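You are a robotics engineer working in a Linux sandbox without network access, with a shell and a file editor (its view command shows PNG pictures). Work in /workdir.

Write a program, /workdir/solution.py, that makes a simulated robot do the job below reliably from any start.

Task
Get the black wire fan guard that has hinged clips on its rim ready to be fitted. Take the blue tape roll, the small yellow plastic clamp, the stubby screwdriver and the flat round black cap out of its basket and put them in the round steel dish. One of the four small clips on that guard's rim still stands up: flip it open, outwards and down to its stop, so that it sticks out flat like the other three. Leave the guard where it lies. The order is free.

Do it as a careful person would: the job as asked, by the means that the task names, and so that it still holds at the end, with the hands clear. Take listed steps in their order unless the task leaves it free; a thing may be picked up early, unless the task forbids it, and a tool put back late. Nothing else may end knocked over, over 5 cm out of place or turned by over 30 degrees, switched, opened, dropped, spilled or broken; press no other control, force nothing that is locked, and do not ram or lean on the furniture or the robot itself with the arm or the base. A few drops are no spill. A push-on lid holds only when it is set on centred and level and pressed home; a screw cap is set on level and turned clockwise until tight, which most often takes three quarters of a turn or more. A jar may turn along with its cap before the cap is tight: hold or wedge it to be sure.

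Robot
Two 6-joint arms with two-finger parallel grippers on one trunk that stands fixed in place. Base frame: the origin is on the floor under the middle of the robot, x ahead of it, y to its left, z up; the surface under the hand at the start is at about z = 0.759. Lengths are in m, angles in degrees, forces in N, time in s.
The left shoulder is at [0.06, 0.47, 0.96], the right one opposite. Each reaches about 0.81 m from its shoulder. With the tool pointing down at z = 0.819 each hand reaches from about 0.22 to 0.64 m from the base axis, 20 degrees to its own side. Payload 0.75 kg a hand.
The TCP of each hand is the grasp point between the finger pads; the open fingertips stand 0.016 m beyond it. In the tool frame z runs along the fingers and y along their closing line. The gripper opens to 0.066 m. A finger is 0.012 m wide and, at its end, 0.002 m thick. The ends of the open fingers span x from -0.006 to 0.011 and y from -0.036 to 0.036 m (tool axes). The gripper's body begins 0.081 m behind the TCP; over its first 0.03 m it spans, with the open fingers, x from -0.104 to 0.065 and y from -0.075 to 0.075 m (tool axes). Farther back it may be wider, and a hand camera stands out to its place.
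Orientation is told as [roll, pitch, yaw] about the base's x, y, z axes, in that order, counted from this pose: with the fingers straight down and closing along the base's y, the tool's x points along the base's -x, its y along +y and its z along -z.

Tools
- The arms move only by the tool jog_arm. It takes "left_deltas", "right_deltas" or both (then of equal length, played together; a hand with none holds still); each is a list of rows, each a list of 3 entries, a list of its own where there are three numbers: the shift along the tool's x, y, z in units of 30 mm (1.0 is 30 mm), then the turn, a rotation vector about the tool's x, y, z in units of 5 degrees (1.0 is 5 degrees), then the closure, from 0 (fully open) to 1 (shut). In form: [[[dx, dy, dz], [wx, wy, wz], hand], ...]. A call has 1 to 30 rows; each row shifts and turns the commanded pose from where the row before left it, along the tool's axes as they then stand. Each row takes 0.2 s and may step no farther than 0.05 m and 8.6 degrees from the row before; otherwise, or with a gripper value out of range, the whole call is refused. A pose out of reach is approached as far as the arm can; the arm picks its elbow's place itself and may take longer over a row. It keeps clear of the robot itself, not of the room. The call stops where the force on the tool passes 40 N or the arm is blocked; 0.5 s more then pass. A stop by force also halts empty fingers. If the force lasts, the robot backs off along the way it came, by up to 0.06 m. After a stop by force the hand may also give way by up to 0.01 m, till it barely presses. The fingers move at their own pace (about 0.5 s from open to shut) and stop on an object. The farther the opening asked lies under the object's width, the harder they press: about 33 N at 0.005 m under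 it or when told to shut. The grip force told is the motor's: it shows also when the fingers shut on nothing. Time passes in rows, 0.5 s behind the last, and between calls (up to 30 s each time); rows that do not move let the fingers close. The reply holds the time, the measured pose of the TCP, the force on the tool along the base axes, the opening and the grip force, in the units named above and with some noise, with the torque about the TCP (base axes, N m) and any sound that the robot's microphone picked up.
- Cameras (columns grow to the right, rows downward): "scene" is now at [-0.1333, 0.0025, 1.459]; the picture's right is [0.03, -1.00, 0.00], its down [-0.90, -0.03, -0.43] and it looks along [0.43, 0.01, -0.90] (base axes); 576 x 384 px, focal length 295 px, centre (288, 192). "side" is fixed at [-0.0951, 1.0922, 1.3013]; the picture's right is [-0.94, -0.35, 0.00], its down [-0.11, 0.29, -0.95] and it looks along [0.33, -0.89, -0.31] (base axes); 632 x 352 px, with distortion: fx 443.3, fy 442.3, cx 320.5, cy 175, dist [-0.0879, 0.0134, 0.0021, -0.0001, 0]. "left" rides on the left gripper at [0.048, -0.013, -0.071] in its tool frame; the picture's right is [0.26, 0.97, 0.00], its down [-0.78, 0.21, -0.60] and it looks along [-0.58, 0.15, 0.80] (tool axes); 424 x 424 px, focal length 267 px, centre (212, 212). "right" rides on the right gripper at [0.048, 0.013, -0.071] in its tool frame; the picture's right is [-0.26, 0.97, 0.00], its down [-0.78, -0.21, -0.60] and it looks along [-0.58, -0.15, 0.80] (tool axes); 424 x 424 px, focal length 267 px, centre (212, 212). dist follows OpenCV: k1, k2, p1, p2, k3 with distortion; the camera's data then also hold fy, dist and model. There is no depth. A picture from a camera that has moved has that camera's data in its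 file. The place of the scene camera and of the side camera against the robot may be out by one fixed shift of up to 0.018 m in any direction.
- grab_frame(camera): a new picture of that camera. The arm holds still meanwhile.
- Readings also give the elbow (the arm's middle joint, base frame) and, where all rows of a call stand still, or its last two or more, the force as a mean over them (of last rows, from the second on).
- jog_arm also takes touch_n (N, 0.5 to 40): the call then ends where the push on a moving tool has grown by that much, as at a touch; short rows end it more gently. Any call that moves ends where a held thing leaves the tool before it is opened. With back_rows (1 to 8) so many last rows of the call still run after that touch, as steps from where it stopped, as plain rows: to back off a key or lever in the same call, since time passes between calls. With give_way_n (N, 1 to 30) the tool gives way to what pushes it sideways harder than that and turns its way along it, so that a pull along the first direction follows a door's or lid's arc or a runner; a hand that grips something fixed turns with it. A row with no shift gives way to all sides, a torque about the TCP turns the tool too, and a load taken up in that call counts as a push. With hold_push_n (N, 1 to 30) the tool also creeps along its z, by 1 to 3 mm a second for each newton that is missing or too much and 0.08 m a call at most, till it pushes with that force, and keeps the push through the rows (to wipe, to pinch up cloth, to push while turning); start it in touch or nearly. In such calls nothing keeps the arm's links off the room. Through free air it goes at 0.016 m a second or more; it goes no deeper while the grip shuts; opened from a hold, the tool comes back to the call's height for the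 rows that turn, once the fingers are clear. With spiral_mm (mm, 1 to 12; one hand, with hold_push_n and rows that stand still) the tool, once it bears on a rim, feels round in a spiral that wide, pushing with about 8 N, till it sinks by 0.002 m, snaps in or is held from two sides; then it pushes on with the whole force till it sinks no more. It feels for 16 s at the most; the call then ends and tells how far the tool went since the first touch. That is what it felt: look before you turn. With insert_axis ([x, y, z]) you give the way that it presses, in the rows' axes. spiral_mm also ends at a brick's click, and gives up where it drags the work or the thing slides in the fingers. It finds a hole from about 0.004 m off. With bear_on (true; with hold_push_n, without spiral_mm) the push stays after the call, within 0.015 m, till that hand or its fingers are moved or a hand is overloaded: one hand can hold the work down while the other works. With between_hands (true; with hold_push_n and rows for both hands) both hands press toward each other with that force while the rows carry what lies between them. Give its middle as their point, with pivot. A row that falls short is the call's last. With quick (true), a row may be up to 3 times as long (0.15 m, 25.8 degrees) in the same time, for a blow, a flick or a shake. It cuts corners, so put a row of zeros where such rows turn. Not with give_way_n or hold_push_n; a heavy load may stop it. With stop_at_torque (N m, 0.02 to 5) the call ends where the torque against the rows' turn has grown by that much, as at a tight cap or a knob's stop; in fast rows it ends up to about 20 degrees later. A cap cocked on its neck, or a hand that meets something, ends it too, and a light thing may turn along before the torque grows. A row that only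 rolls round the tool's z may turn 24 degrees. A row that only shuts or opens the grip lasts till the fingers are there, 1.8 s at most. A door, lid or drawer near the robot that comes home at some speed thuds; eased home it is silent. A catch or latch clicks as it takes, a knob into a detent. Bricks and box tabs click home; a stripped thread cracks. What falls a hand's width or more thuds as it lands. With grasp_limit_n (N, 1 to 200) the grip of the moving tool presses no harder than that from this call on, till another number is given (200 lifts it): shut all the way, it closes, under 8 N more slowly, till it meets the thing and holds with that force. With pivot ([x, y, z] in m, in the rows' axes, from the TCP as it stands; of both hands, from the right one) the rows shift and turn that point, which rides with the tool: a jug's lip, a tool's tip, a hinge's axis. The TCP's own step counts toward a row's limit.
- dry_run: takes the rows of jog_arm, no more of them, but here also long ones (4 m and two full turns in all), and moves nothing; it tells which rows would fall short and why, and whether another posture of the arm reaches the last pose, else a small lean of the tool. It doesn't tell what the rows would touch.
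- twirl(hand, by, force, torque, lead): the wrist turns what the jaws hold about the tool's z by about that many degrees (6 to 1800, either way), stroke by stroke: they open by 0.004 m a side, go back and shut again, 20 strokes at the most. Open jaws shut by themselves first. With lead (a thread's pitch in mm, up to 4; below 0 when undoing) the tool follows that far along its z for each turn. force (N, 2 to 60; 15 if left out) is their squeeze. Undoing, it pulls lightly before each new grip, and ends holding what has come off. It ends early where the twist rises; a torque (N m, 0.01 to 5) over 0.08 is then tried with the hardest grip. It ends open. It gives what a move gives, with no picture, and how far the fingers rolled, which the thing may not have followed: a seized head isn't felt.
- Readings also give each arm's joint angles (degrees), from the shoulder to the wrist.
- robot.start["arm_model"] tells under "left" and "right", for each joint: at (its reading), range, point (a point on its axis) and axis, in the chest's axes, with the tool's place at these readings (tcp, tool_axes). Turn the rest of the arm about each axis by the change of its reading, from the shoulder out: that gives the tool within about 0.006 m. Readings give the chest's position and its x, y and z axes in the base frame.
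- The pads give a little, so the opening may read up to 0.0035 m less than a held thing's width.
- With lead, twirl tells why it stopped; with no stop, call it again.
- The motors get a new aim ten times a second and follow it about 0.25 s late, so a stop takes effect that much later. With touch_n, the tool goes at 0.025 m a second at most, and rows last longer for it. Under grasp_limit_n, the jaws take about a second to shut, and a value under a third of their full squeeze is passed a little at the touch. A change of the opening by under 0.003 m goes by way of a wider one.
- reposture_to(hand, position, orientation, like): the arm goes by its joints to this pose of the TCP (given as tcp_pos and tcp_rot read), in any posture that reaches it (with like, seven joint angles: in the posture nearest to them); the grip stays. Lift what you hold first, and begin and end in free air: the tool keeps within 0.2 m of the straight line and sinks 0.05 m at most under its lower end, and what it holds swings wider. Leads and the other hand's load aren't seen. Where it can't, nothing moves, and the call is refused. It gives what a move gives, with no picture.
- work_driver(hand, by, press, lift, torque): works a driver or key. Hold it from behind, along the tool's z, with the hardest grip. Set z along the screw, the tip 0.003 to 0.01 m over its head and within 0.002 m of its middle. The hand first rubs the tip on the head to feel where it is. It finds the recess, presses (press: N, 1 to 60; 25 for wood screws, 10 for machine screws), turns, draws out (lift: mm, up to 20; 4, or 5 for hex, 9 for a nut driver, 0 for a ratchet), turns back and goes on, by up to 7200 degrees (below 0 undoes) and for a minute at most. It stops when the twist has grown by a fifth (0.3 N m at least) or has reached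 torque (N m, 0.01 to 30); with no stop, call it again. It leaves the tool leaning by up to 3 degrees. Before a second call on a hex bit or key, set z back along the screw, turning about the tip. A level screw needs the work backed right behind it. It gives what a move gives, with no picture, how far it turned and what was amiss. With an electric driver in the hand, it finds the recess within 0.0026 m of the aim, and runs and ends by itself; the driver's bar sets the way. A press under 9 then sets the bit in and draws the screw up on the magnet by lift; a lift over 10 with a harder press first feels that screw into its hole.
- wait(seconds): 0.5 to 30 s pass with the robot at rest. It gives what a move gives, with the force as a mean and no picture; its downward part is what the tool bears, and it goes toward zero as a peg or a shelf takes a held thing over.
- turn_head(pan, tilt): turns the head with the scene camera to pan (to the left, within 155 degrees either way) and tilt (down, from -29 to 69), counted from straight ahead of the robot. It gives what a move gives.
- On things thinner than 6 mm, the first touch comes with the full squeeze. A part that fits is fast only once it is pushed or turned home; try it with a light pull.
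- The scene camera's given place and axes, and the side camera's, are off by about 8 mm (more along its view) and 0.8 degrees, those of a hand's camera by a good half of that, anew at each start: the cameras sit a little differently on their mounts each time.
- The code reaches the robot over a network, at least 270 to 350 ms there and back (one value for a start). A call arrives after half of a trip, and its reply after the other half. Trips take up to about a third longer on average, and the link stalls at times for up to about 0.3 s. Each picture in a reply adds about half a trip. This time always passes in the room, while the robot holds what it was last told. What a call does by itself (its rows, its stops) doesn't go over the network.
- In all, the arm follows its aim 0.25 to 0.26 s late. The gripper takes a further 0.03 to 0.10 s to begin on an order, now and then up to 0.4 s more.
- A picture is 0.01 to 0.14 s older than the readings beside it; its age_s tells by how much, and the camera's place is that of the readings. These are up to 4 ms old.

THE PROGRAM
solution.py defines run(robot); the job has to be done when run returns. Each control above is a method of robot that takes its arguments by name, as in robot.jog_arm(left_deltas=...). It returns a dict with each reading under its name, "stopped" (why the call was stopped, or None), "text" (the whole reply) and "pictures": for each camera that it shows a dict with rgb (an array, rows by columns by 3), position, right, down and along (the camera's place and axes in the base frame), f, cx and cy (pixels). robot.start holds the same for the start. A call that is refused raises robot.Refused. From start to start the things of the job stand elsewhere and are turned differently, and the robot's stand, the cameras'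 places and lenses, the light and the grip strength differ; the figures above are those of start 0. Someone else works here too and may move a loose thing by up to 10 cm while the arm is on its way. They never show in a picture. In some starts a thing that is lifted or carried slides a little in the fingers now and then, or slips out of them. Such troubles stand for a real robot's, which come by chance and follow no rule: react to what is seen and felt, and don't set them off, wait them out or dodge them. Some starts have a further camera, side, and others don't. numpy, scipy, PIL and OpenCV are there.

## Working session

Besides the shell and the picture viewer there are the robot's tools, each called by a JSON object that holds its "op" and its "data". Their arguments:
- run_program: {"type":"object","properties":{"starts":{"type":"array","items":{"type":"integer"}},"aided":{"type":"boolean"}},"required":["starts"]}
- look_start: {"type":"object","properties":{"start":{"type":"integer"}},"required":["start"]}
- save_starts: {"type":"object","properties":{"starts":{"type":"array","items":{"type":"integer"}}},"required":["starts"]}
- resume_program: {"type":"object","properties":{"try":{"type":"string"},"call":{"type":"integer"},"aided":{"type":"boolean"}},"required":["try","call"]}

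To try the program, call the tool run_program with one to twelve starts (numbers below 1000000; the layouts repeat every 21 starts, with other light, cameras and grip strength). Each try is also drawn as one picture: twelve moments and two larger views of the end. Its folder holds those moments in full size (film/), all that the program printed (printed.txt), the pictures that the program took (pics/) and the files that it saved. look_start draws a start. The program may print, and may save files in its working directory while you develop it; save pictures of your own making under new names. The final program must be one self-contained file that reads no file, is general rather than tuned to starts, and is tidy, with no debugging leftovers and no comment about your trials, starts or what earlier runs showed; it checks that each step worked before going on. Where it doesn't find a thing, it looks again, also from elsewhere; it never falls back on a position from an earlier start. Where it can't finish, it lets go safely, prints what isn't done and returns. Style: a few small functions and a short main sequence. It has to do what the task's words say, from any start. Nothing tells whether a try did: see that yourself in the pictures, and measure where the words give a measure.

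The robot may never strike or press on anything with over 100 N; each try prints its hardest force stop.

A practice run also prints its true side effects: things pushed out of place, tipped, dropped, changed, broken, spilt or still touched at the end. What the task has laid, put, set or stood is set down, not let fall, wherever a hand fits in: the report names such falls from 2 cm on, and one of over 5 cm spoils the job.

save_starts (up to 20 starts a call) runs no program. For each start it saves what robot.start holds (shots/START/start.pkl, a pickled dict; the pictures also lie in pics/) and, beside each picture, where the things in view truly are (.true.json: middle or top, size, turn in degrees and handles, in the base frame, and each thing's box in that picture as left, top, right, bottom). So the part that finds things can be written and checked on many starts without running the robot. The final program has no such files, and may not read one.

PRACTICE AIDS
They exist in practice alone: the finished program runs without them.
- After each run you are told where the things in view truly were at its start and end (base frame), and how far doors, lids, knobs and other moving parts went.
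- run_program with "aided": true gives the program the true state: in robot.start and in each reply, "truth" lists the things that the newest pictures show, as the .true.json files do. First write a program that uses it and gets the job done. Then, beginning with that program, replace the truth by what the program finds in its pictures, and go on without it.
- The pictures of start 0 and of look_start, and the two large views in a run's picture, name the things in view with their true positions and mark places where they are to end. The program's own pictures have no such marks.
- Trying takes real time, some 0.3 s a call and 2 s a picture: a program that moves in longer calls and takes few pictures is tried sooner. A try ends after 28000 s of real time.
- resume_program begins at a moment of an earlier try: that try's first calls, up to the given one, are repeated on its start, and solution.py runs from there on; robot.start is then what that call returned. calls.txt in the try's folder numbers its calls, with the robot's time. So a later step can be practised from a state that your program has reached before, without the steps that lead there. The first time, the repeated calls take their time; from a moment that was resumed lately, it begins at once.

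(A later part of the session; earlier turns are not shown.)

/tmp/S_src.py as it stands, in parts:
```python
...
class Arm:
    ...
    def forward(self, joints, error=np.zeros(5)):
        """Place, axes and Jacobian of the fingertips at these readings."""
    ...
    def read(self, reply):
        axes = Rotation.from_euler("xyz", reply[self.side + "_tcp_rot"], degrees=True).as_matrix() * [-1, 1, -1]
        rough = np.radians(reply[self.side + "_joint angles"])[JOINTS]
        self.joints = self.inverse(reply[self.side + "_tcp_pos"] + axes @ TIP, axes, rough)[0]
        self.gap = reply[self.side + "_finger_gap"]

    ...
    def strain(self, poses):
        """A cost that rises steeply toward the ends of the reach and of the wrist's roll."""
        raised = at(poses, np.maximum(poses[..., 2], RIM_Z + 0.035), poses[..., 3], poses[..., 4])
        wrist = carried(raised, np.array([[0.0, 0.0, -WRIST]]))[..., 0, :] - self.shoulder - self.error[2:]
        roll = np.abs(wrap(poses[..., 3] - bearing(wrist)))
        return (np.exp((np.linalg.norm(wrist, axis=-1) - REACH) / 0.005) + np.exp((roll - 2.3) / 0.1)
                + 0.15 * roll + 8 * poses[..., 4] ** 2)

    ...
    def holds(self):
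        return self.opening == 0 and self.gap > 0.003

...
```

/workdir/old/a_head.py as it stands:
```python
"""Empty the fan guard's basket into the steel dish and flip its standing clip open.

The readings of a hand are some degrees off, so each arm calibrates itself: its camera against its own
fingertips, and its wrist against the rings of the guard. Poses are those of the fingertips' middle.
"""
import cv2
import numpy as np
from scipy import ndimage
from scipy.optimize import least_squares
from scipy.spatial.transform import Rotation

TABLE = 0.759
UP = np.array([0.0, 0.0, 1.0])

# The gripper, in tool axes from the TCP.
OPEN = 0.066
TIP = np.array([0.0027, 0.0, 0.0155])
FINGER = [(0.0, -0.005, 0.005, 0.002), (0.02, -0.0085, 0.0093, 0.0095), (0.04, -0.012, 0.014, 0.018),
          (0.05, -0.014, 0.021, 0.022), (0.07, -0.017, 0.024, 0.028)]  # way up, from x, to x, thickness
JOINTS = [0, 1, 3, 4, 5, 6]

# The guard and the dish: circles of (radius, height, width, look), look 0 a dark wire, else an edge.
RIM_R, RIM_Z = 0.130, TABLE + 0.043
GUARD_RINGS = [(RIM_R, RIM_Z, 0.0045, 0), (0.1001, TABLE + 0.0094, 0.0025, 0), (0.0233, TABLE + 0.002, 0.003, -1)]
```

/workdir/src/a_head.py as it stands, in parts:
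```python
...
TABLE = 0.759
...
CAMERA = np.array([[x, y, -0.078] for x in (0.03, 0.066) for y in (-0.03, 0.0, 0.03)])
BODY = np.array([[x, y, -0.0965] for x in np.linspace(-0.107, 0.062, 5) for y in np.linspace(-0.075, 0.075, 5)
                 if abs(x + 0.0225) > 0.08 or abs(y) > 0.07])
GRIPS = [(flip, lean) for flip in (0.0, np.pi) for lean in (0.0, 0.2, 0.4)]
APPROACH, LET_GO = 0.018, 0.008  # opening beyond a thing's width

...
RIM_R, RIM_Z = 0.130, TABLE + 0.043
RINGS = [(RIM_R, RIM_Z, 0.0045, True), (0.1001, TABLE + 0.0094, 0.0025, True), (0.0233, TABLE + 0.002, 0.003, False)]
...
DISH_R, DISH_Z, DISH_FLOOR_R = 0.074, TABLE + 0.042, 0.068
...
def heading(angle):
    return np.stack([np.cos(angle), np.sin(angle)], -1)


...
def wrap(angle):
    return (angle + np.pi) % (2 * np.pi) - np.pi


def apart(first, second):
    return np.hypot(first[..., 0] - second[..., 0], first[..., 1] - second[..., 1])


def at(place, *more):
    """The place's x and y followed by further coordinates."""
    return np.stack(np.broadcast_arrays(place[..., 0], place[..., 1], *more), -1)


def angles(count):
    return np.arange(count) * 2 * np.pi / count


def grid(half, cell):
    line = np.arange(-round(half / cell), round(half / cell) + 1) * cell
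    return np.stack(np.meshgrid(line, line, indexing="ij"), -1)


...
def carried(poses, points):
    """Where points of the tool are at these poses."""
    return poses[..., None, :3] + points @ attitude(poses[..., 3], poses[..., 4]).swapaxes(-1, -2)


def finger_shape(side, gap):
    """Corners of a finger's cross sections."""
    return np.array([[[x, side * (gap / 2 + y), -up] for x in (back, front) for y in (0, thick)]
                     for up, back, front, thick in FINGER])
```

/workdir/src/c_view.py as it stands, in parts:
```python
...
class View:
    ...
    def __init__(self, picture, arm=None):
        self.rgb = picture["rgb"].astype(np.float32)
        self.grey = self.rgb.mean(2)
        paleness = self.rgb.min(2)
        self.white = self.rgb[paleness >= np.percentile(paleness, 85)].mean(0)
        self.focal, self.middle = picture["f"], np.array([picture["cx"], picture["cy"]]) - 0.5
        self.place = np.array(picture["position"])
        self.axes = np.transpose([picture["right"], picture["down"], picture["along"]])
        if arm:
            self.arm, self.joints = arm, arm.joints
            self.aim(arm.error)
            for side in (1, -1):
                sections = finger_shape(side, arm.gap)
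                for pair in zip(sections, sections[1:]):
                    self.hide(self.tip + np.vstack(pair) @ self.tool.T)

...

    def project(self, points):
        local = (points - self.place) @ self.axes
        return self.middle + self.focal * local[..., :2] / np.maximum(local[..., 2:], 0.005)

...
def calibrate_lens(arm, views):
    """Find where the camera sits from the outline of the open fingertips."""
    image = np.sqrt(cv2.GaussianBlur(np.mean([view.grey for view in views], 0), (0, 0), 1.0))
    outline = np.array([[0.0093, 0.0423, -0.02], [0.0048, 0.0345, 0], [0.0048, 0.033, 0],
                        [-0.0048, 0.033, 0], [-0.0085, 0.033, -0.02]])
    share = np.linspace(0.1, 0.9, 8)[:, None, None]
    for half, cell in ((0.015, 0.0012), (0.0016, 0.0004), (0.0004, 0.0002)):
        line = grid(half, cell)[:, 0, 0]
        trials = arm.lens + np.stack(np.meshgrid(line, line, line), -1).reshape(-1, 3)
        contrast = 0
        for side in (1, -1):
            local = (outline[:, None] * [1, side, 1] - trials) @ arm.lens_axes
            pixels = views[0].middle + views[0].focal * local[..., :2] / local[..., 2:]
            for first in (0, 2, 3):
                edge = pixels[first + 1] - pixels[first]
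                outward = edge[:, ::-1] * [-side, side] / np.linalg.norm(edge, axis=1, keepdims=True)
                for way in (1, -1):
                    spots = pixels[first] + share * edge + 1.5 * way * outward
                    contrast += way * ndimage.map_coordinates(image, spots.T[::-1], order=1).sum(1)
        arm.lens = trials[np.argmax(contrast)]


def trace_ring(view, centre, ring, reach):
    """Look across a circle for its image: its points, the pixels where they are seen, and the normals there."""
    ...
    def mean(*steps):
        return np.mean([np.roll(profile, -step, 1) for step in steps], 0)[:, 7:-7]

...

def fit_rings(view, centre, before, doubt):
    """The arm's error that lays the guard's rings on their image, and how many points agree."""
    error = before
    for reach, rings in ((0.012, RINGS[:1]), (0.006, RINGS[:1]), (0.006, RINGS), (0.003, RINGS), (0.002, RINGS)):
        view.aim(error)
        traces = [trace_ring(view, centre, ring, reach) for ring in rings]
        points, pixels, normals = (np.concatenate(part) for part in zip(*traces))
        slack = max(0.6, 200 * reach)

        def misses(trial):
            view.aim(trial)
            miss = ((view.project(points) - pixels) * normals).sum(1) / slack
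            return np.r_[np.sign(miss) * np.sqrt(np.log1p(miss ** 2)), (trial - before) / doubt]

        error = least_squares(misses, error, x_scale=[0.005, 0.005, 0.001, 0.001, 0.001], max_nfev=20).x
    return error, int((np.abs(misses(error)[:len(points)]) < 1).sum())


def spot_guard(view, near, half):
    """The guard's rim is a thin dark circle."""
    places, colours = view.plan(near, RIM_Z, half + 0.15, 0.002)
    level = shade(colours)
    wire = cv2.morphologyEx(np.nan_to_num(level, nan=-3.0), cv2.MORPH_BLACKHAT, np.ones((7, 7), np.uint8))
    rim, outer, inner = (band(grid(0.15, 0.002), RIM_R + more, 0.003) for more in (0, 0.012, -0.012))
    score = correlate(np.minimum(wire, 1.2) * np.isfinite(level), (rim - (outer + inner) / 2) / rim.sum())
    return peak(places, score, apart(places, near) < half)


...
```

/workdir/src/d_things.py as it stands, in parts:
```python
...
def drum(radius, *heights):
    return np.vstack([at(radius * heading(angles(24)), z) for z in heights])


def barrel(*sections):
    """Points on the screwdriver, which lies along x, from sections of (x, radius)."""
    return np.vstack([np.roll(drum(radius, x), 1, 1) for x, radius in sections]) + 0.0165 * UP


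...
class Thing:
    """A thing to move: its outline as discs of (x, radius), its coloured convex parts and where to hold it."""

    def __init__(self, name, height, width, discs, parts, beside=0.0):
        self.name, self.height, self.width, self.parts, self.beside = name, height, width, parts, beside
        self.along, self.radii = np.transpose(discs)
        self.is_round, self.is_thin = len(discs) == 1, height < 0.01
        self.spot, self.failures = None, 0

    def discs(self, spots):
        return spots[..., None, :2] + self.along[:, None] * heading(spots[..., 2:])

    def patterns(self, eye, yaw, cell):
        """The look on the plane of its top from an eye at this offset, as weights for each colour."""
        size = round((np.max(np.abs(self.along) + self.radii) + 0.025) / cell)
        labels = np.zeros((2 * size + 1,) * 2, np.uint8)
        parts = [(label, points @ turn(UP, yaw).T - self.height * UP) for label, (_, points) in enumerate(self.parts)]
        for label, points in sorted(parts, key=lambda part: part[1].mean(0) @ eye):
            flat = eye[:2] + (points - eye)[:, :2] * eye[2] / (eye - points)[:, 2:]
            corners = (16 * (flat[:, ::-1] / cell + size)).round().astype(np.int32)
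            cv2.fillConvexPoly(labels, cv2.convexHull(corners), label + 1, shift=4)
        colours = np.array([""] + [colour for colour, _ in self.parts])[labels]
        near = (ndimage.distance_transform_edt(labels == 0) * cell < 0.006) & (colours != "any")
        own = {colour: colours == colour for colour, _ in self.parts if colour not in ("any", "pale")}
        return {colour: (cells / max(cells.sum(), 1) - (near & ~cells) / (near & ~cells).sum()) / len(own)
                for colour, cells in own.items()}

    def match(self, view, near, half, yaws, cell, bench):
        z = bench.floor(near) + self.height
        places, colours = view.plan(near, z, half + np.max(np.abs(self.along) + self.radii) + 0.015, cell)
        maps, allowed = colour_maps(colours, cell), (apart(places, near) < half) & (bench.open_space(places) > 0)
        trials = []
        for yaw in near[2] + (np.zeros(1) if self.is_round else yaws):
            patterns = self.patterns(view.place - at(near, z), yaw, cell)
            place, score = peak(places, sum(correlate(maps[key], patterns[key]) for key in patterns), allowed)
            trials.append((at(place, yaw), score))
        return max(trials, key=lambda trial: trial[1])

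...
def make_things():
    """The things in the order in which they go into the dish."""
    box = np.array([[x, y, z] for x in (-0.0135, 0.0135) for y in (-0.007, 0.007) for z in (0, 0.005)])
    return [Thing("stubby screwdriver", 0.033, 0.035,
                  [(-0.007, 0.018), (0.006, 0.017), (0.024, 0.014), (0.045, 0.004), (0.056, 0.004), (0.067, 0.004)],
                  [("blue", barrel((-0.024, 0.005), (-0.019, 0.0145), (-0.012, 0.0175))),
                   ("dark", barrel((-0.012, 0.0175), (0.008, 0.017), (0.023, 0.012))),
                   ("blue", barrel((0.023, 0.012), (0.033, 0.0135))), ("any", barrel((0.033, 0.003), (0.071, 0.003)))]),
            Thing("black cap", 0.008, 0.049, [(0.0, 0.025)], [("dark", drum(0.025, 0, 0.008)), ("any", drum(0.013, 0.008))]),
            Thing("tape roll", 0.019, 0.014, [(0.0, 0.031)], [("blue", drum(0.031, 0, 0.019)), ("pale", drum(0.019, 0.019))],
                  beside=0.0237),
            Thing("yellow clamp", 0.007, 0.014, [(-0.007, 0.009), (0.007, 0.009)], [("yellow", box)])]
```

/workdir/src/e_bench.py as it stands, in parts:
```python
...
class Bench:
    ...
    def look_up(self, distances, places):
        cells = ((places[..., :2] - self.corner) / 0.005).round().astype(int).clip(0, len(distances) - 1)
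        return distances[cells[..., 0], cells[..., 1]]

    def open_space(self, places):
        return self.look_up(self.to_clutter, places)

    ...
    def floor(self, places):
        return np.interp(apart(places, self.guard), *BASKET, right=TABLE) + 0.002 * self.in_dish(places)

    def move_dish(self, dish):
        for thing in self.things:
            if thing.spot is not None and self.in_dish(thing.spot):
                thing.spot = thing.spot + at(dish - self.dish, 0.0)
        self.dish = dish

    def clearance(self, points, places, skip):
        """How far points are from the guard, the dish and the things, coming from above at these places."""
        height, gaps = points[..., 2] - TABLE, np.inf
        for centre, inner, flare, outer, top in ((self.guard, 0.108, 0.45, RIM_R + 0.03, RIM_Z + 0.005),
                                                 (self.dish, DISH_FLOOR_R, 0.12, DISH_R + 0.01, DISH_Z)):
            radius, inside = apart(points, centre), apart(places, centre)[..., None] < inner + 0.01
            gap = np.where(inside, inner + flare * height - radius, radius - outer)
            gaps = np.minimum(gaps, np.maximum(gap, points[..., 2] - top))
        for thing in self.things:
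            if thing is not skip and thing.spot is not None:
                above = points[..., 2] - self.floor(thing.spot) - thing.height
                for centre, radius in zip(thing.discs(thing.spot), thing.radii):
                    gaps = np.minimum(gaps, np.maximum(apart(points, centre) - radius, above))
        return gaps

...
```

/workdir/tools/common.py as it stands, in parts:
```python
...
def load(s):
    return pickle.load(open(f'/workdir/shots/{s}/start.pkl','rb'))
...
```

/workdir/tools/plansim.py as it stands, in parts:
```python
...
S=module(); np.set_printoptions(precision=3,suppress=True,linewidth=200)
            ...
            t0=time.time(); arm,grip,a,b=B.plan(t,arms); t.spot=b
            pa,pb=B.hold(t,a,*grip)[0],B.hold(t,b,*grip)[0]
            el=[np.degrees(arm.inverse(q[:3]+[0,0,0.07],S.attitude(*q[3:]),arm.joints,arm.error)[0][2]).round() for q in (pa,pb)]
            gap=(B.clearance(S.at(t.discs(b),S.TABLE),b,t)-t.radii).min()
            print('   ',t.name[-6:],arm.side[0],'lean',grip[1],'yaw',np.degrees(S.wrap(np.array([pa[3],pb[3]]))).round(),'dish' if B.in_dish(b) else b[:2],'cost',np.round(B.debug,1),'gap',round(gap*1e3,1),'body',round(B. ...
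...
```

```bash
cd /workdir; python3 - <<'E'
import json,glob
for f in ['shots/0/pics/000_scene.true.json']:
    J=json.load(open(f)); print({k:v for k,v in J.items() if k!='things'})
    for t in J['things']: print({k:v for k,v in t.items() if k!='box'})
E
ls start0 start0/pics runs/005_start0; cat start0/pics/000_scene.json | head -40
```

```text
{'time_s': 0.0}
{'name': 'base cap', 'centre': [0.4, 0.18, 0.768], 'size': [0.05, 0.049, 0.008], 'yaw': -90.0, 'tilt': 2, 'foot_top_z': [0.763, 0.773]}
{'name': 'steel parts dish', 'centre': [0.338, -0.155, 0.78], 'size': [0.15, 0.146, 0.042], 'yaw': -89.0, 'tilt': 0, 'foot_top_z': [0.759, 0.801]}
{'name': 'plain yoke clamp', 'centre': [0.32, 0.18, 0.767], 'size': [0.027, 0.014, 0.007], 'yaw': -45.0, 'tilt': 3, 'foot_top_z': [0.763, 0.771]}
{'name': 'insulating tape', 'centre': [0.31, 0.26, 0.773], 'size': [0.062, 0.062, 0.019], 'yaw': -90.0, 'tilt': 2, 'foot_top_z': [0.763, 0.784]}
{'name': 'stubby screwdriver', 'centre': [0.39, 0.26, 0.779], 'size': [0.095, 0.036, 0.033], 'yaw': 0.0, 'tilt': 0, 'foot_top_z': [0.763, 0.796], 'handles': [[0.364, 0.26, 0.779]]}
{'name': 'left front guard clip', 'centre': [0.327, 0.099, 0.815], 'handles': [[0.327, 0.098, 0.822]], 'moves': 'turns', 'axis': [0.97, -0.24, 0.0], 'pivot': [0.329, 0.104, 0.802], 'now': 0.0, 'shut_open': [0.0, 90.0]}
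{'name': 'right back guard clip', 'centre': [0.418, 0.361, 0.797], 'handles': [[0.421, 0.367, 0.796]], 'moves': 'turns', 'axis': [-0.91, 0.41, 0.0], 'pivot': [0.413, 0.349, 0.802], 'now': 90.0, 'shut_open': [0.0, 90.0]}
{'name': 'left back guard clip', 'centre': [0.25, 0.322, 0.797], 'handles': [[0.245, 0.326, 0.796]], 'moves': 'turns', 'axis': [-0.64, -0.77, 0.0], 'pivot': [0.26, 0.314, 0.802], 'now': 90.0, 'shut_open': [0.0, 90.0]}
{'name': 'right front guard clip', 'centre': [0.499, 0.195, 0.797], 'handles': [[0.506, 0.194, 0.796]], 'moves': 'turns', 'axis': [0.24, 0.97, 0.0], 'pivot': [0.486, 0.199, 0.802], 'now': 90.0, 'shut_open': [0.0, 90.0]}
{'name': 'rear fan guard', 'centre': [0.36, 0.23, 0.784], 'size': [0.267, 0.277, 0.05], 'yaw': 0.0, 'tilt': 0, 'foot_top_z': [0.759, 0.809]}
{'name': 'meter switch', 'centre': [0.616, -0.31, 0.782], 'handles': [[0.611, -0.31, 0.781]], 'moves': 'turns', 'axis': [1.0, 0.0, 0.0], 'pivot': [0.625, -0.31, 0.781], 'now': 0.0, 'shut_open': [0.0, 90.0]}
runs/005_start0:
calls.txt
dev.txt
film
film.png
log.pkl
pics
printed.txt
solution.py

start0:
pics

start0/pics:
000_left.json
000_left.png
000_right.json
000_right.png
000_scene.json
000_scene.png
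000_side.json
000_side.png
{"position": [-0.1333, 0.0025, 1.459], "right": [0.0337, -0.9994, 0.0], "down": [-0.9013, -0.0304, -0.4321], "along": [0.4318, 0.0145, -0.9018], "f": 295.4, "cx": 288.0, "cy": 192.0, "age_s": 0.046}
```

```bash
cd /workdir; export OMP_NUM_THREADS=1; cat > /tmp/pack.py <<'E'
import numpy as np
from scipy.optimize import minimize
D=np.array([(-0.007, 0.018), (0.006, 0.017), (0.024, 0.014), (0.045, 0.004), (0.056, 0.004), (0.067, 0.004)])*1e3
n=lambda v:np.linalg.norm(v,axis=-1)
def fing(c,yaw,half,z0,h):
    up=h-z0; th=np.interp(up,[0,20,40],[2,9.5,18]); w=np.interp(up,[0,20,40],[5,9,13])
    a=np.array([np.cos(yaw),np.sin(yaw)]); b=np.array([-a[1],a[0]])
    return np.array([c+a*x*w+b*s*(half+th) for x in (-1,0,1) for s in (-1,1)])
play=3.5
def G(x):
    s=np.c_[x[0]+D[:,0],np.full(6,x[1])]; t=x[2:4]; c=x[4:6]; k=x[6:8]+np.outer([-7,7],[np.cos(x[9]),np.sin(x[9])])
    g=[70-n(s)-D[:,1],[68-n(t)-31,68-n(c)-25,n(t-c)-56],n(s-t)-D[:,1]-31,(n(s-c)-D[:,1]*0.87-25)[:3]]
    g+=[73-n(fing(x[:2],0,17.5+play,11,42)),73-n(fing(c,x[8],24.5+play,2,42)),73-n(fing(x[6:8],x[9],7+play,2,42))]
    g+=[68-n(k)-9,n(k-t)-40,n(k-c)-34,(n(s[:3,None]-k)-D[:3,1:]*0.87-9).ravel()]
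    return np.concatenate(g)
rng=np.random.default_rng(0); R=[]
for i in range(150):
    x0=np.r_[rng.uniform(-45,45,8),rng.uniform(0,3,2),0]
    r=minimize(lambda x:-x[-1],x0,constraints=dict(type='ineq',fun=lambda x:G(x)-x[-1]),method='SLSQP',options=dict(maxiter=200)); R.append((G(r.x).min(),r.x))
R.sort(key=lambda r:-r[0]); seen=set()
for g,x in R[:60]:
    key=(round(g,1),round(x[0]/3))
    if key not in seen: seen.add(key); print(round(g,1),x[:8].round(),np.degrees(x[8:10]).round()%180)
E
time python3 /tmp/pack.py
```

```text
4.8 [-31.  18.  -7. -31.  35.  12.  10.  46.] [18. 73.]
4.6 [-34. -16.   2.  32.  31. -21. -44.  16.] [146. 155.]
4.6 [-39.  11.  13. -30.  22.  30. -20.  43.] [ 54. 119.]
4.6 [-37.  13.   9. -31.  26.  27. -11.  46.] [46. 99.]
4.5 [-19. -26.  27.  18. -33.  18.  36. -32.] [151. 134.]
4.4 [-32.  18.  -9. -31.  34.  17.  40. -25.] [ 27. 143.]
4.3 [-13. -29.  24.  22. -36.  13.  41. -24.] [160. 155.]
4.3 [-39. -11.   9.  31.  21. -32.  48.   0.] [123. 175.]
4.2 [-22. -25. -18.  27.  38.  -4.  29.  38.] [173.  57.]
4.2 [-13. -29. -16.  29.  38.   2. -47. -11.] [ 3. 18.]
real	0m19.783s
user	0m19.659s
sys	0m0.056s
```

```bash
cd /workdir; python3 - <<'E'
p='src/c_view.py'; s=open(p).read()
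a=s.index('        self.rgb = picture'); b=s.index('    def project')
s=s[:a]+'''        self.rgb = self.whole = picture["rgb"].astype(np.float32)
        paleness = self.rgb.min(2)
        self.white = self.rgb[paleness >= np.percentile(paleness, 85)].mean(0)
        self.focal, self.middle = picture["f"], np.array([picture["cx"], picture["cy"]]) - 0.5
        self.place = np.array(picture["position"])
        self.axes = np.transpose([picture["right"], picture["down"], picture["along"]])
        if arm:
            self.arm, self.joints, self.gap = arm, arm.joints, arm.gap
            self.hide_fingers()

    def aim(self, error):
        self.tip, self.tool, _ = self.arm.forward(self.joints, error)
        self.place, self.axes = self.tip + self.tool @ self.arm.lens, self.tool @ self.arm.lens_axes

    def hide_fingers(self):
        self.aim(self.arm.error)
        mask = np.zeros(self.whole.shape[:2], np.uint8)
        for side in (1, -1):
            sections = self.project(self.tip + finger_shape(side, self.gap) @ self.tool.T).round().astype(np.int32)
            for pair in zip(sections, sections[1:]):
                cv2.fillConvexPoly(mask, cv2.convexHull(np.vstack(pair)), 1)
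        self.rgb = np.where(cv2.dilate(mask, np.ones((7, 7), np.uint8))[..., None], np.nan, self.whole)

'''+s[b:]
s=s.replace("np.mean([view.grey for view in views], 0)","np.mean([view.whole for view in views], (0, 3))")
s=s.replace('''        arm.lens = trials[np.argmax(contrast)]
''','''        arm.lens = trials[np.argmax(contrast)]
    for view in views:
        view.hide_fingers()
''')
a=s.index('def fit_rings'); b=s.index('def spot_guard')
s=s[:a]+'''def fit_rings(views, centre, before, doubt):
    """The arm's error that lays the guard's rings on their images, and how many points agree."""
    def misses(trial):
        parts = []
        for view, (points, pixels, normals) in zip(views, traces):
            view.aim(trial)
            parts.append(((view.project(points) - pixels) * normals).sum(1) / max(0.6, 200 * reach))
        miss = np.concatenate(parts)
        return np.r_[(trial - before) / doubt, np.sign(miss) * np.sqrt(np.log1p(miss ** 2))]

    error = before
    for reach, rings in ((0.012, RINGS[:1]), (0.006, RINGS[:1]), (0.006, RINGS), (0.003, RINGS), (0.002, RINGS)):
        traces = []
        for view in views:
            view.aim(error)
            traces.append([np.concatenate(part) for part in zip(*(trace_ring(view, centre, ring, reach) for ring in rings))])
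        error = least_squares(misses, error, x_scale=[0.005, 0.005, 0.001, 0.001, 0.001], max_nfev=20).x
    return error, int((np.abs(misses(error)[len(error):]) < 1).sum())


'''+s[b:]
open(p,'w').write(s)

p='src/d_things.py'; s=open(p).read()
s=s.replace('''    """A thing to move: its outline as discs of (x, radius), its coloured convex parts and where to hold it."""

    def __init__(self, name, height, width, discs, parts, beside=0.0):
        self.name, self.height, self.width, self.parts, self.beside = name, height, width, parts, beside
        self.along, self.radii = np.transpose(discs)
''','''    """A thing to move: how wide it is where it is held, and how far beside its middle that is; its slot in the
    dish; its outline as discs of (x, radius, height of the underside); and its convex parts by colour."""

    def __init__(self, name, height, width, beside, slot, discs, parts):
        self.name, self.height, self.width, self.beside, self.slot, self.parts = name, height, width, beside, slot, parts
        self.along, self.radii, self.under = np.transpose(discs)
''')
s=s.replace('''            trials.append((at(place, yaw), score))''','''            trials.append((at(place, yaw), score - 0.005 * abs(wrap(yaw - near[2]))))''')
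a=s.index('    return [Thing("stubby')
s=s[:a]+'''    return [Thing("black cap", 0.008, 0.049, 0.0, (0.035, 0.012, 0.0), [(0, 0.025, 0)],
                  [("dark", drum(0.025, 0, 0.008)), ("any", drum(0.013, 0.008))]),
            Thing("yellow clamp", 0.007, 0.014, 0.0, (0.01, 0.046, 1.3), [(-0.007, 0.009, 0), (0.007, 0.009, 0)],
                  [("yellow", box)]),
            Thing("stubby screwdriver", 0.033, 0.035, 0.0, (-0.031, 0.018, 0.0),
                  [(-0.007, 0.018, 0), (0.006, 0.017, 0), (0.024, 0.013, 0), (0.045, 0.004, 0.013), (0.067, 0.004, 0.013)],
                  [("blue", barrel((-0.024, 0.005), (-0.019, 0.0145), (-0.012, 0.0175))),
                   ("dark", barrel((-0.012, 0.0175), (0.008, 0.017), (0.023, 0.012))),
                   ("blue", barrel((0.023, 0.012), (0.033, 0.0135))), ("any", barrel((0.033, 0.003), (0.071, 0.003)))]),
            Thing("tape roll", 0.019, 0.014, 0.0237, (-0.007, -0.031, 0.0), [(0, 0.031, 0)],
                  [("blue", drum(0.031, 0, 0.019)), ("pale", drum(0.019, 0.019))])]


'''
open(p,'w').write(s)

p='src/e_bench.py'; s=open(p).read()
a=s.index('    def clearance')
s=s[:a]+'''    def stored(self):
        return [thing for thing in self.things if thing.spot is not None and self.in_dish(thing.spot)]

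    def tightness(self, points, radii, places, skip):
        """A cost for coming down at these places with discs that end close to the guard, the dish or a thing."""
        height, gaps = points[..., 2] - TABLE, np.inf
        for centre, inner, flare, outer, top in ((self.guard, 0.105, 0.5, RIM_R + 0.034, RIM_Z + 0.003),
                                                 (self.dish, DISH_FLOOR_R, 0.12, DISH_R + 0.01, DISH_Z)):
            radius, inside = apart(points, centre), apart(places, centre)[..., None] < inner + 0.01
            gap = np.where(inside, inner + flare * height - radius, radius - outer)
            gaps = np.minimum(gaps, np.maximum(gap - radii, 2 * (points[..., 2] - top)))
        for thing in self.things:
            if thing is not skip and thing.spot is not None:
                above = points[..., 2] - self.floor(thing.spot) - thing.height
                for centre, radius in zip(thing.discs(thing.spot), thing.radii):
                    gaps = np.minimum(gaps, np.maximum(apart(points, centre) - radius - radii, 2 * above))
        return shortfall(gaps.min(-1), 0.002, 0.0015)

    def crowding(self, poses):
        """A cost for bringing the gripper's body over clutter, which may be tall."""
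        return shortfall(self.open_space(carried(poses, BODY)).min(-1), 0.025, 0.008)

    def hold(self, thing, spots, flip, lean):
        """The poses in which the hand holds a thing at these spots."""
        place = spots[..., :2] + thing.beside * heading(spots[..., 2] + np.pi / 2)
        return at(place, self.floor(place) + (0.005 * np.sin(lean) if thing.is_thin else 0.008), spots[..., 2] + flip, lean)

    def efforts(self, thing, spots, arms):
        """For each arm and grip, what it costs to hold a thing at these spots."""
        hands = [np.vstack([finger_shape(side, thing.width + play)[:3].reshape(-1, 3) for side in (1, -1)] + [CAMERA])
                 for play in (LET_GO, APPROACH)]
        hand, costs = np.where(self.in_dish(spots)[..., None, None], *hands), {}
        for grip in GRIPS:
            poses = self.hold(thing, spots, *grip)
            cost = self.tightness(carried(poses, hand), 0, spots, thing) + self.crowding(poses)
            costs.update({(arm, grip): cost + arm.strain(poses) for arm in arms})
        return costs

    def slot(self, thing, arms):
        """Its slot, with the packing turned and mirrored to suit the hands and what the dish already holds."""
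        turns, mirrors, cost, slots = np.tile(angles(24), 2), np.repeat([1, -1], 24), 0, {}
        for other in self.things:
            x, y, yaw = other.slot
            slots[other] = at(self.dish + x * heading(turns) + y * heading(turns + mirrors * np.pi / 2), turns + mirrors * yaw)
            if other in self.stored():
                cost += 600 * (apart(other.discs(slots[other]).mean(-2), other.discs(other.spot).mean(-2)))
            else:
                cost += np.min(list(self.efforts(other, other.turns(slots[other]), arms).values()), (0, 2))
        return slots[thing][cost.argmin()]

    def free_spots(self, thing, slot):
        """Spots in the dish and spots on the way there, by place and yaw, and what each costs."""
        middle = (self.guard + self.dish) / 2
        inside, outside = slot[:2] + grid(0.024, 0.003).reshape(-1, 2), middle + grid(0.2, 0.0125).reshape(-1, 2)
        spots = at(np.vstack([inside[self.in_dish(inside)], outside[~self.in_dish(outside)]])[:, None], slot[2] + angles(24))
        discs, in_dish = at(thing.discs(spots), self.floor(spots)[..., None] + thing.under), self.in_dish(spots)
        astray = apart(thing.discs(spots).mean(-2), thing.discs(slot).mean(-2))
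        to_edge = (self.look_up(self.to_edge, discs) - thing.radii).min(-1)
        by_way = 5 + 5 * apart(spots, middle) + 3 * (self.floor(spots) > TABLE) + shortfall(to_edge, 0.02, 0.004)
        cost = self.tightness(discs, thing.radii + 0.006 * ~in_dish[..., None], spots, thing)
        cost += np.where(in_dish, 400 * astray, by_way)
        keep = cost.min(1) < np.where(in_dish[:, 0], cost[in_dish].min(), 0) + 20
        return spots[keep], cost[keep]

    def plan(self, thing, arms):
        """The first leg of the cheapest way to the dish: the arm, its grip, and the spots to take from and put at."""
        spots, cost = self.free_spots(thing, self.slot(thing, arms))
        starts, in_dish = thing.turns(thing.spot), self.in_dish(spots)
        takes, puts = self.efforts(thing, starts, arms), self.efforts(thing, spots, arms)
        onward = np.min([put + (cost + put)[in_dish].min() for put in puts.values()], 0)
        cost += np.where(in_dish, 0, onward.min(1, keepdims=True) if thing.is_round else onward)
        key = min(puts, key=lambda key: takes[key].min() + (cost + puts[key]).min())
        self.debug = takes[key].min(), (cost + puts[key]).min(), puts[key].ravel()[(cost + puts[key]).argmin()]
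        return *key, starts[takes[key].argmin()], spots.reshape(-1, 3)[(cost + puts[key]).argmin()]


def shortfall(value, wanted, scale):
    """A cost that is about 3 at the wanted value and grows evenly below it."""
    return 4 * np.logaddexp(0, (wanted - value) / scale)


'''
s=s.replace('''        for thing in self.things:
            if thing.spot is not None and self.in_dish(thing.spot):
                thing.spot = thing.spot + at(dish - self.dish, 0.0)
''','''        for thing in self.stored():
            thing.spot = thing.spot + at(dish - self.dish, 0.0)
''')
open(p,'w').write(s)
p='src/d_things.py'; s=open(p).read()
s=s.replace('''    def patterns(''','''    def turns(self, spots):
        """The spots with all the yaws that come to the same."""
        return at(spots[..., None, :], spots[..., 2:] + angles(24 if self.is_round else 1))

    def patterns(''')
open(p,'w').write(s)
p='src/a_head.py'; s=open(p).read()
s=s.replace("0.018, 0.008  #","0.018, 0.007  #")
open(p,'w').write(s)
p='tools/plansim.py'; s=open(p).read()
s=s.replace("B.hold(t,a,*grip)[0],B.hold(t,b,*grip)[0]","B.hold(t,a,*grip),B.hold(t,b,*grip)")
s=s.replace("gap=(B.clearance(S.at(t.discs(b),S.TABLE),b,t)-t.radii).min()","gap=0.002-0.0015*np.log(np.expm1(B.tightness(S.at(t.discs(b),B.floor(b)+t.under),t.radii,b,t)/4))")
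s=s.replace("el=[np.degrees(","el=[int(np.degrees(").replace("[0][2]).round() for","[0][2])) for")
open(p,'w').write(s)
E
export OMP_NUM_THREADS=1; time python3 tools/plansim.py plan 0 2 3 6 8 9 12 18
```

```text
0 True [0.66 0.56] [0.36 0.23] [ 0.338 -0.155] [ 12. -18.] [ 2. -3.] 0.6
    ck cap l lean 0.0 yaw [-90. -75.] [0.349 0.006] cost [0.3 6.1 0. ] gap 18.7 body 0.085 elbow [93, 67] 0.7
    ck cap r lean 0.2 yaw [60. 60.] dish cost [0.3 0.7 0.4] gap 6.2 body 0.06 elbow [68, 102] 0.7
     clamp l lean 0.0 yaw [-45. -91.] [0.362 0.006] cost [0.  6.8 0.1] gap 26.7 body 0.1 elbow [107, 64] 0.8
     clamp r lean 0.2 yaw [89. 74.] dish cost [0.4 1.2 1.1] gap 7.2 body 0.115 elbow [63, 107] 0.8
    driver l lean 0.0 yaw [0. 0.] [ 0.337 -0.007] cost [0.3 6.3 0.2] gap 39.9 body 0.095 elbow [112, 65] 0.5
    driver r lean 0.0 yaw [ 0. 45.] dish cost [0.2 0.8 0.1] gap 4.4 body 0.09 elbow [56, 107] 0.4
    e roll l lean 0.0 yaw [-45. -60.] [ 0.349 -0.007] cost [0.  6.3 0. ] gap 25.2 body 0.09 elbow [122, 62] 0.3
    e roll r lean 0.0 yaw [ 75. 120.] dish cost [0.1 1.1 0.2] gap 4.1 body 0.12 elbow [56, 108] 0.3
2 True [0.59 0.45] [0.41 0.18] [ 0.461 -0.11 ] [ 2. 10.] [11.  0.] 0.5
    ck cap l lean 0.0 yaw [-90. -90.] [ 0.343 -0.005] cost [0.3 8.  0.3] gap 17.8 body 0.165 elbow [70, 51] 0.4
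    ck cap r lean 0.2 yaw [60. 90.] dish cost [0.3 1.7 1.5] gap 6.2 body 0.035 elbow [79, 61] 0.4
     clamp l lean 0.0 yaw [ -45. -106.] [0.343 0.007] cost [0.  7.5 0.2] gap 15.1 body 0.15 elbow [89, 57] 0.6
     clamp r lean 0.2 yaw [ 74. 104.] dish cost [0.4 1.4 1.3] gap 7.2 body 0.057 elbow [75, 73] 0.5
    driver l lean 0.2 yaw [0. 0.] [ 0.343 -0.018] cost [0.4 7.9 0.5] gap 16.4 body 0.155 elbow [103, 56] 0.4
    driver r lean 0.0 yaw [ 0. 90.] dish cost [0.2 1.5 0.3] gap 6.1 body 0.05 elbow [67, 71] 0.4
    e roll l lean 0.0 yaw [ -45. -135.] [ 0.355 -0.018] cost [ 0.  15.4  0.3] gap 20.1 body 0.145 elbow [105, 54] 0.2
    e roll r lean 0.0 yaw [ 60. 150.] dish cost [0.  9.6 6.5] gap 2.8 body 0.015 elbow [64, 62] 0.3
3 True [0.5  0.49] [0.41 0.18] [ 0.417 -0.213] [16. 12.] [-17.   1.] 0.4
    ck cap l lean 0.0 yaw [-90. -90.] [ 0.346 -0.004] cost [0.3 6.8 0.2] gap 22.7 body 0.156 elbow [70, 53] 0.6
    ck cap r lean 0.2 yaw [60. 15.] dish cost [0.3 0.8 0.6] gap 6.2 body 0.049 elbow [81, 100] 0.6
     clamp l lean 0.0 yaw [ -45. -106.] [0.346 0.008] cost [0.  7.2 0.1] gap 20.3 body 0.155 elbow [88, 59] 0.8
     clamp r lean 0.0 yaw [74. 74.] dish cost [0.  1.6 0.8] gap 4.3 body 0.06 elbow [61, 88] 0.8
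    driver l lean 0.2 yaw [  0. -45.] [ 0.371 -0.029] cost [0.4 7.  0.4] gap 35.6 body 0.096 elbow [103, 56] 0.6
    driver r lean 0.0 yaw [-45.   0.] dish cost [0.3 1.  0.2] gap 4.1 body 0.086 elbow [69, 101] 0.7
    e roll l lean 0.0 yaw [ -45. -120.] [ 0.358 -0.017] cost [0.  6.5 0.2] gap 24.2 body 0.149 elbow [105, 55] 0.4
    e roll r lean 0.0 yaw [60. 75.] dish cost [0.  1.  0.1] gap 4.1 body 0.091 elbow [67, 108] 0.4
6 True [0.65 0.5 ] [ 0.36 -0.07] [ 0.401 -0.419] [10. -8.] [-5. -1.] 0.5
    ck cap r lean 0.2 yaw [  90. -105.] dish cost [0.6 1.1 0.9] gap 6.2 body 0.05 elbow [90, 120] 0.6
     clamp r lean 0.0 yaw [135.  16.] dish cost [0.2 1.5 0.7] gap 4.3 body 0.06 elbow [96, 130] 0.8
    driver r lean 0.0 yaw [  0. -90.] dish cost [0.3 1.2 0.3] gap 4.1 body 0.07 elbow [65, 122] 0.7
    e roll r lean 0.4 yaw [60.  0.] dish cost [1.3 3.2 2.3] gap 4.1 body 0.035 elbow [102, 132] 0.4
8 True [0.42 0.55] [0.36 0.13] [ 0.374 -0.123] [2. 6.] [-6. -1.] 0.6
    ck cap r lean 0.4 yaw [45. 75.] dish cost [4.3 1.6 1.4] gap 6.2 body 0.065 elbow [49, 101] 0.5
     clamp l lean 0.0 yaw [-45. -91.] [ 0.266 -0.041] cost [0.  8.3 0.2] gap 22.2 body 0.185 elbow [86, 53] 0.7
     clamp r lean 0.0 yaw [ 89. 134.] dish cost [0.1 1.7 0.9] gap 4.3 body 0.098 elbow [86, 88] 0.9
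    driver l lean 0.0 yaw [ 0. 60.] [0.341 0.072] cost [ 0.3 10.6  0.4] gap 15.3 body 0.079 elbow [95, 79] 0.5
    driver r lean 0.2 yaw [60. 75.] dish cost [0.6 1.3 0.5] gap 4.7 body 0.09 elbow [50, 107] 0.5
    e roll l lean 0.0 yaw [-60. -60.] [0.329 0.084] cost [ 0.  13.8  0. ] gap 14.8 body 0.1 elbow [106, 84] 0.3
    e roll r lean 0.2 yaw [ 90. 135.] dish cost [0.6 4.7 1.1] gap 2.3 body 0.041 elbow [50, 94] 0.3
9 True [0.57 0.41] [0.41 0.18] [ 0.471 -0.093] [-6.  0.] [ 7. -5.] 0.7
    ck cap l lean 0.0 yaw [-90. -90.] [ 0.338 -0.009] cost [ 0.3 14.4  0.2] gap 11.2 body 0.15 elbow [70, 53] 0.7
    ck cap r lean 0.4 yaw [60. 15.] dish cost [1.3 6.9 6.7] gap 6.2 body 0.018 elbow [90, 69] 0.6
     clamp l lean 0.0 yaw [ -45. -121.] [ 0.325 -0.009] cost [0.  9.2 0.2] gap 24.7 body 0.145 elbow [89, 56] 0.8
     clamp r lean 0.2 yaw [ 59. 104.] dish cost [0.3 3.1 2.3] gap 4.3 body 0.035 elbow [79, 52] 0.8
    driver l lean 0.2 yaw [ 0. 15.] [ 0.338 -0.022] cost [0.4 8.8 0.7] gap 16.2 body 0.129 elbow [103, 53] 0.6
    driver r lean 0.2 yaw [15. 30.] dish cost [0.5 2.  1.1] gap 4.1 body 0.043 elbow [76, 79] 0.6
    e roll l lean 0.0 yaw [ -45. -120.] [ 0.35  -0.022] cost [ 0.  10.6  0.2] gap 13.5 body 0.145 elbow [105, 54] 0.4
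    e roll r lean 0.2 yaw [60. 90.] dish cost [0.3 4.4 3.5] gap 4.1 body 0.025 elbow [78, 75] 0.4
12 True [0.56 0.48] [0.41 0.23] [ 0.48  -0.035] [ 0. 20.] [-6. -1.] 0.6
    ck cap l lean 0.4 yaw [  0. -60.] dish cost [ 1.4 16.9  6.7] gap 29.8 body 0.02 elbow [100, 48] 0.5
     clamp l lean 0.0 yaw [ -45. -121.] [0.367 0.054] cost [ 0.  17.1  0.2] gap 20.5 body 0.11 elbow [99, 64] 0.6
     clamp r lean 0.4 yaw [59. 89.] dish cost [ 1.3 10.2  2.1] gap 2.6 body 0.043 elbow [75, 52] 0.7
    driver l lean 0.0 yaw [ 0. 45.] [0.342 0.017] cost [ 0.3 20.4  0.3] gap 18.8 body 0.105 elbow [101, 57] 0.6
    driver r lean 0.0 yaw [45. 90.] dish cost [ 0.1 14.3  3.1] gap 1.9 body 0.042 elbow [58, 48] 0.5
    e roll l lean 0.0 yaw [-45. -60.] [0.354 0.042] cost [ 0.  42.9  0. ] gap 17.8 body 0.132 elbow [113, 62] 0.3
    e roll r lean 0.0 yaw [120. 105.] dish cost [ 0.2 37.1 13.1] gap -5.2 body 0.015 elbow [55, 49] 0.3
18 True [0.44 0.57] [0.41 0.13] [ 0.358 -0.114] [  0. -20.] [-6.  0.] 0.6
    ck cap l lean 0.4 yaw [  0. -60.] dish cost [ 1.4 11.5  2.2] gap 29.7 body 0.11 elbow [78, 49] 0.6
     clamp l lean 0.0 yaw [ -45. -106.] [0.394 0.038] cost [ 0.  12.3  0.1] gap 18.4 body 0.097 elbow [76, 65] 0.8
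     clamp r lean 0.4 yaw [74. 59.] dish cost [1.3 2.6 2.3] gap 5.7 body 0.14 elbow [59, 105] 0.8
    driver l lean 0.4 yaw [  0. -45.] dish cost [ 1.4 26.5 11.6] gap 3.1 body 0.155 elbow [102, 52] 0.5
    e roll l lean 0.0 yaw [-45. -60.] [0.394 0.05 ] cost [ 0.  49.1  0. ] gap 15.0 body 0.085 elbow [96, 69] 0.5
    e roll r lean 0.4 yaw [ 60. -30.] dish cost [ 1.3 39.4  1.5] gap -9.0 body 0.082 elbow [56, 88] 0.5
real	0m37.206s
user	0m35.984s
sys	0m0.681s
```

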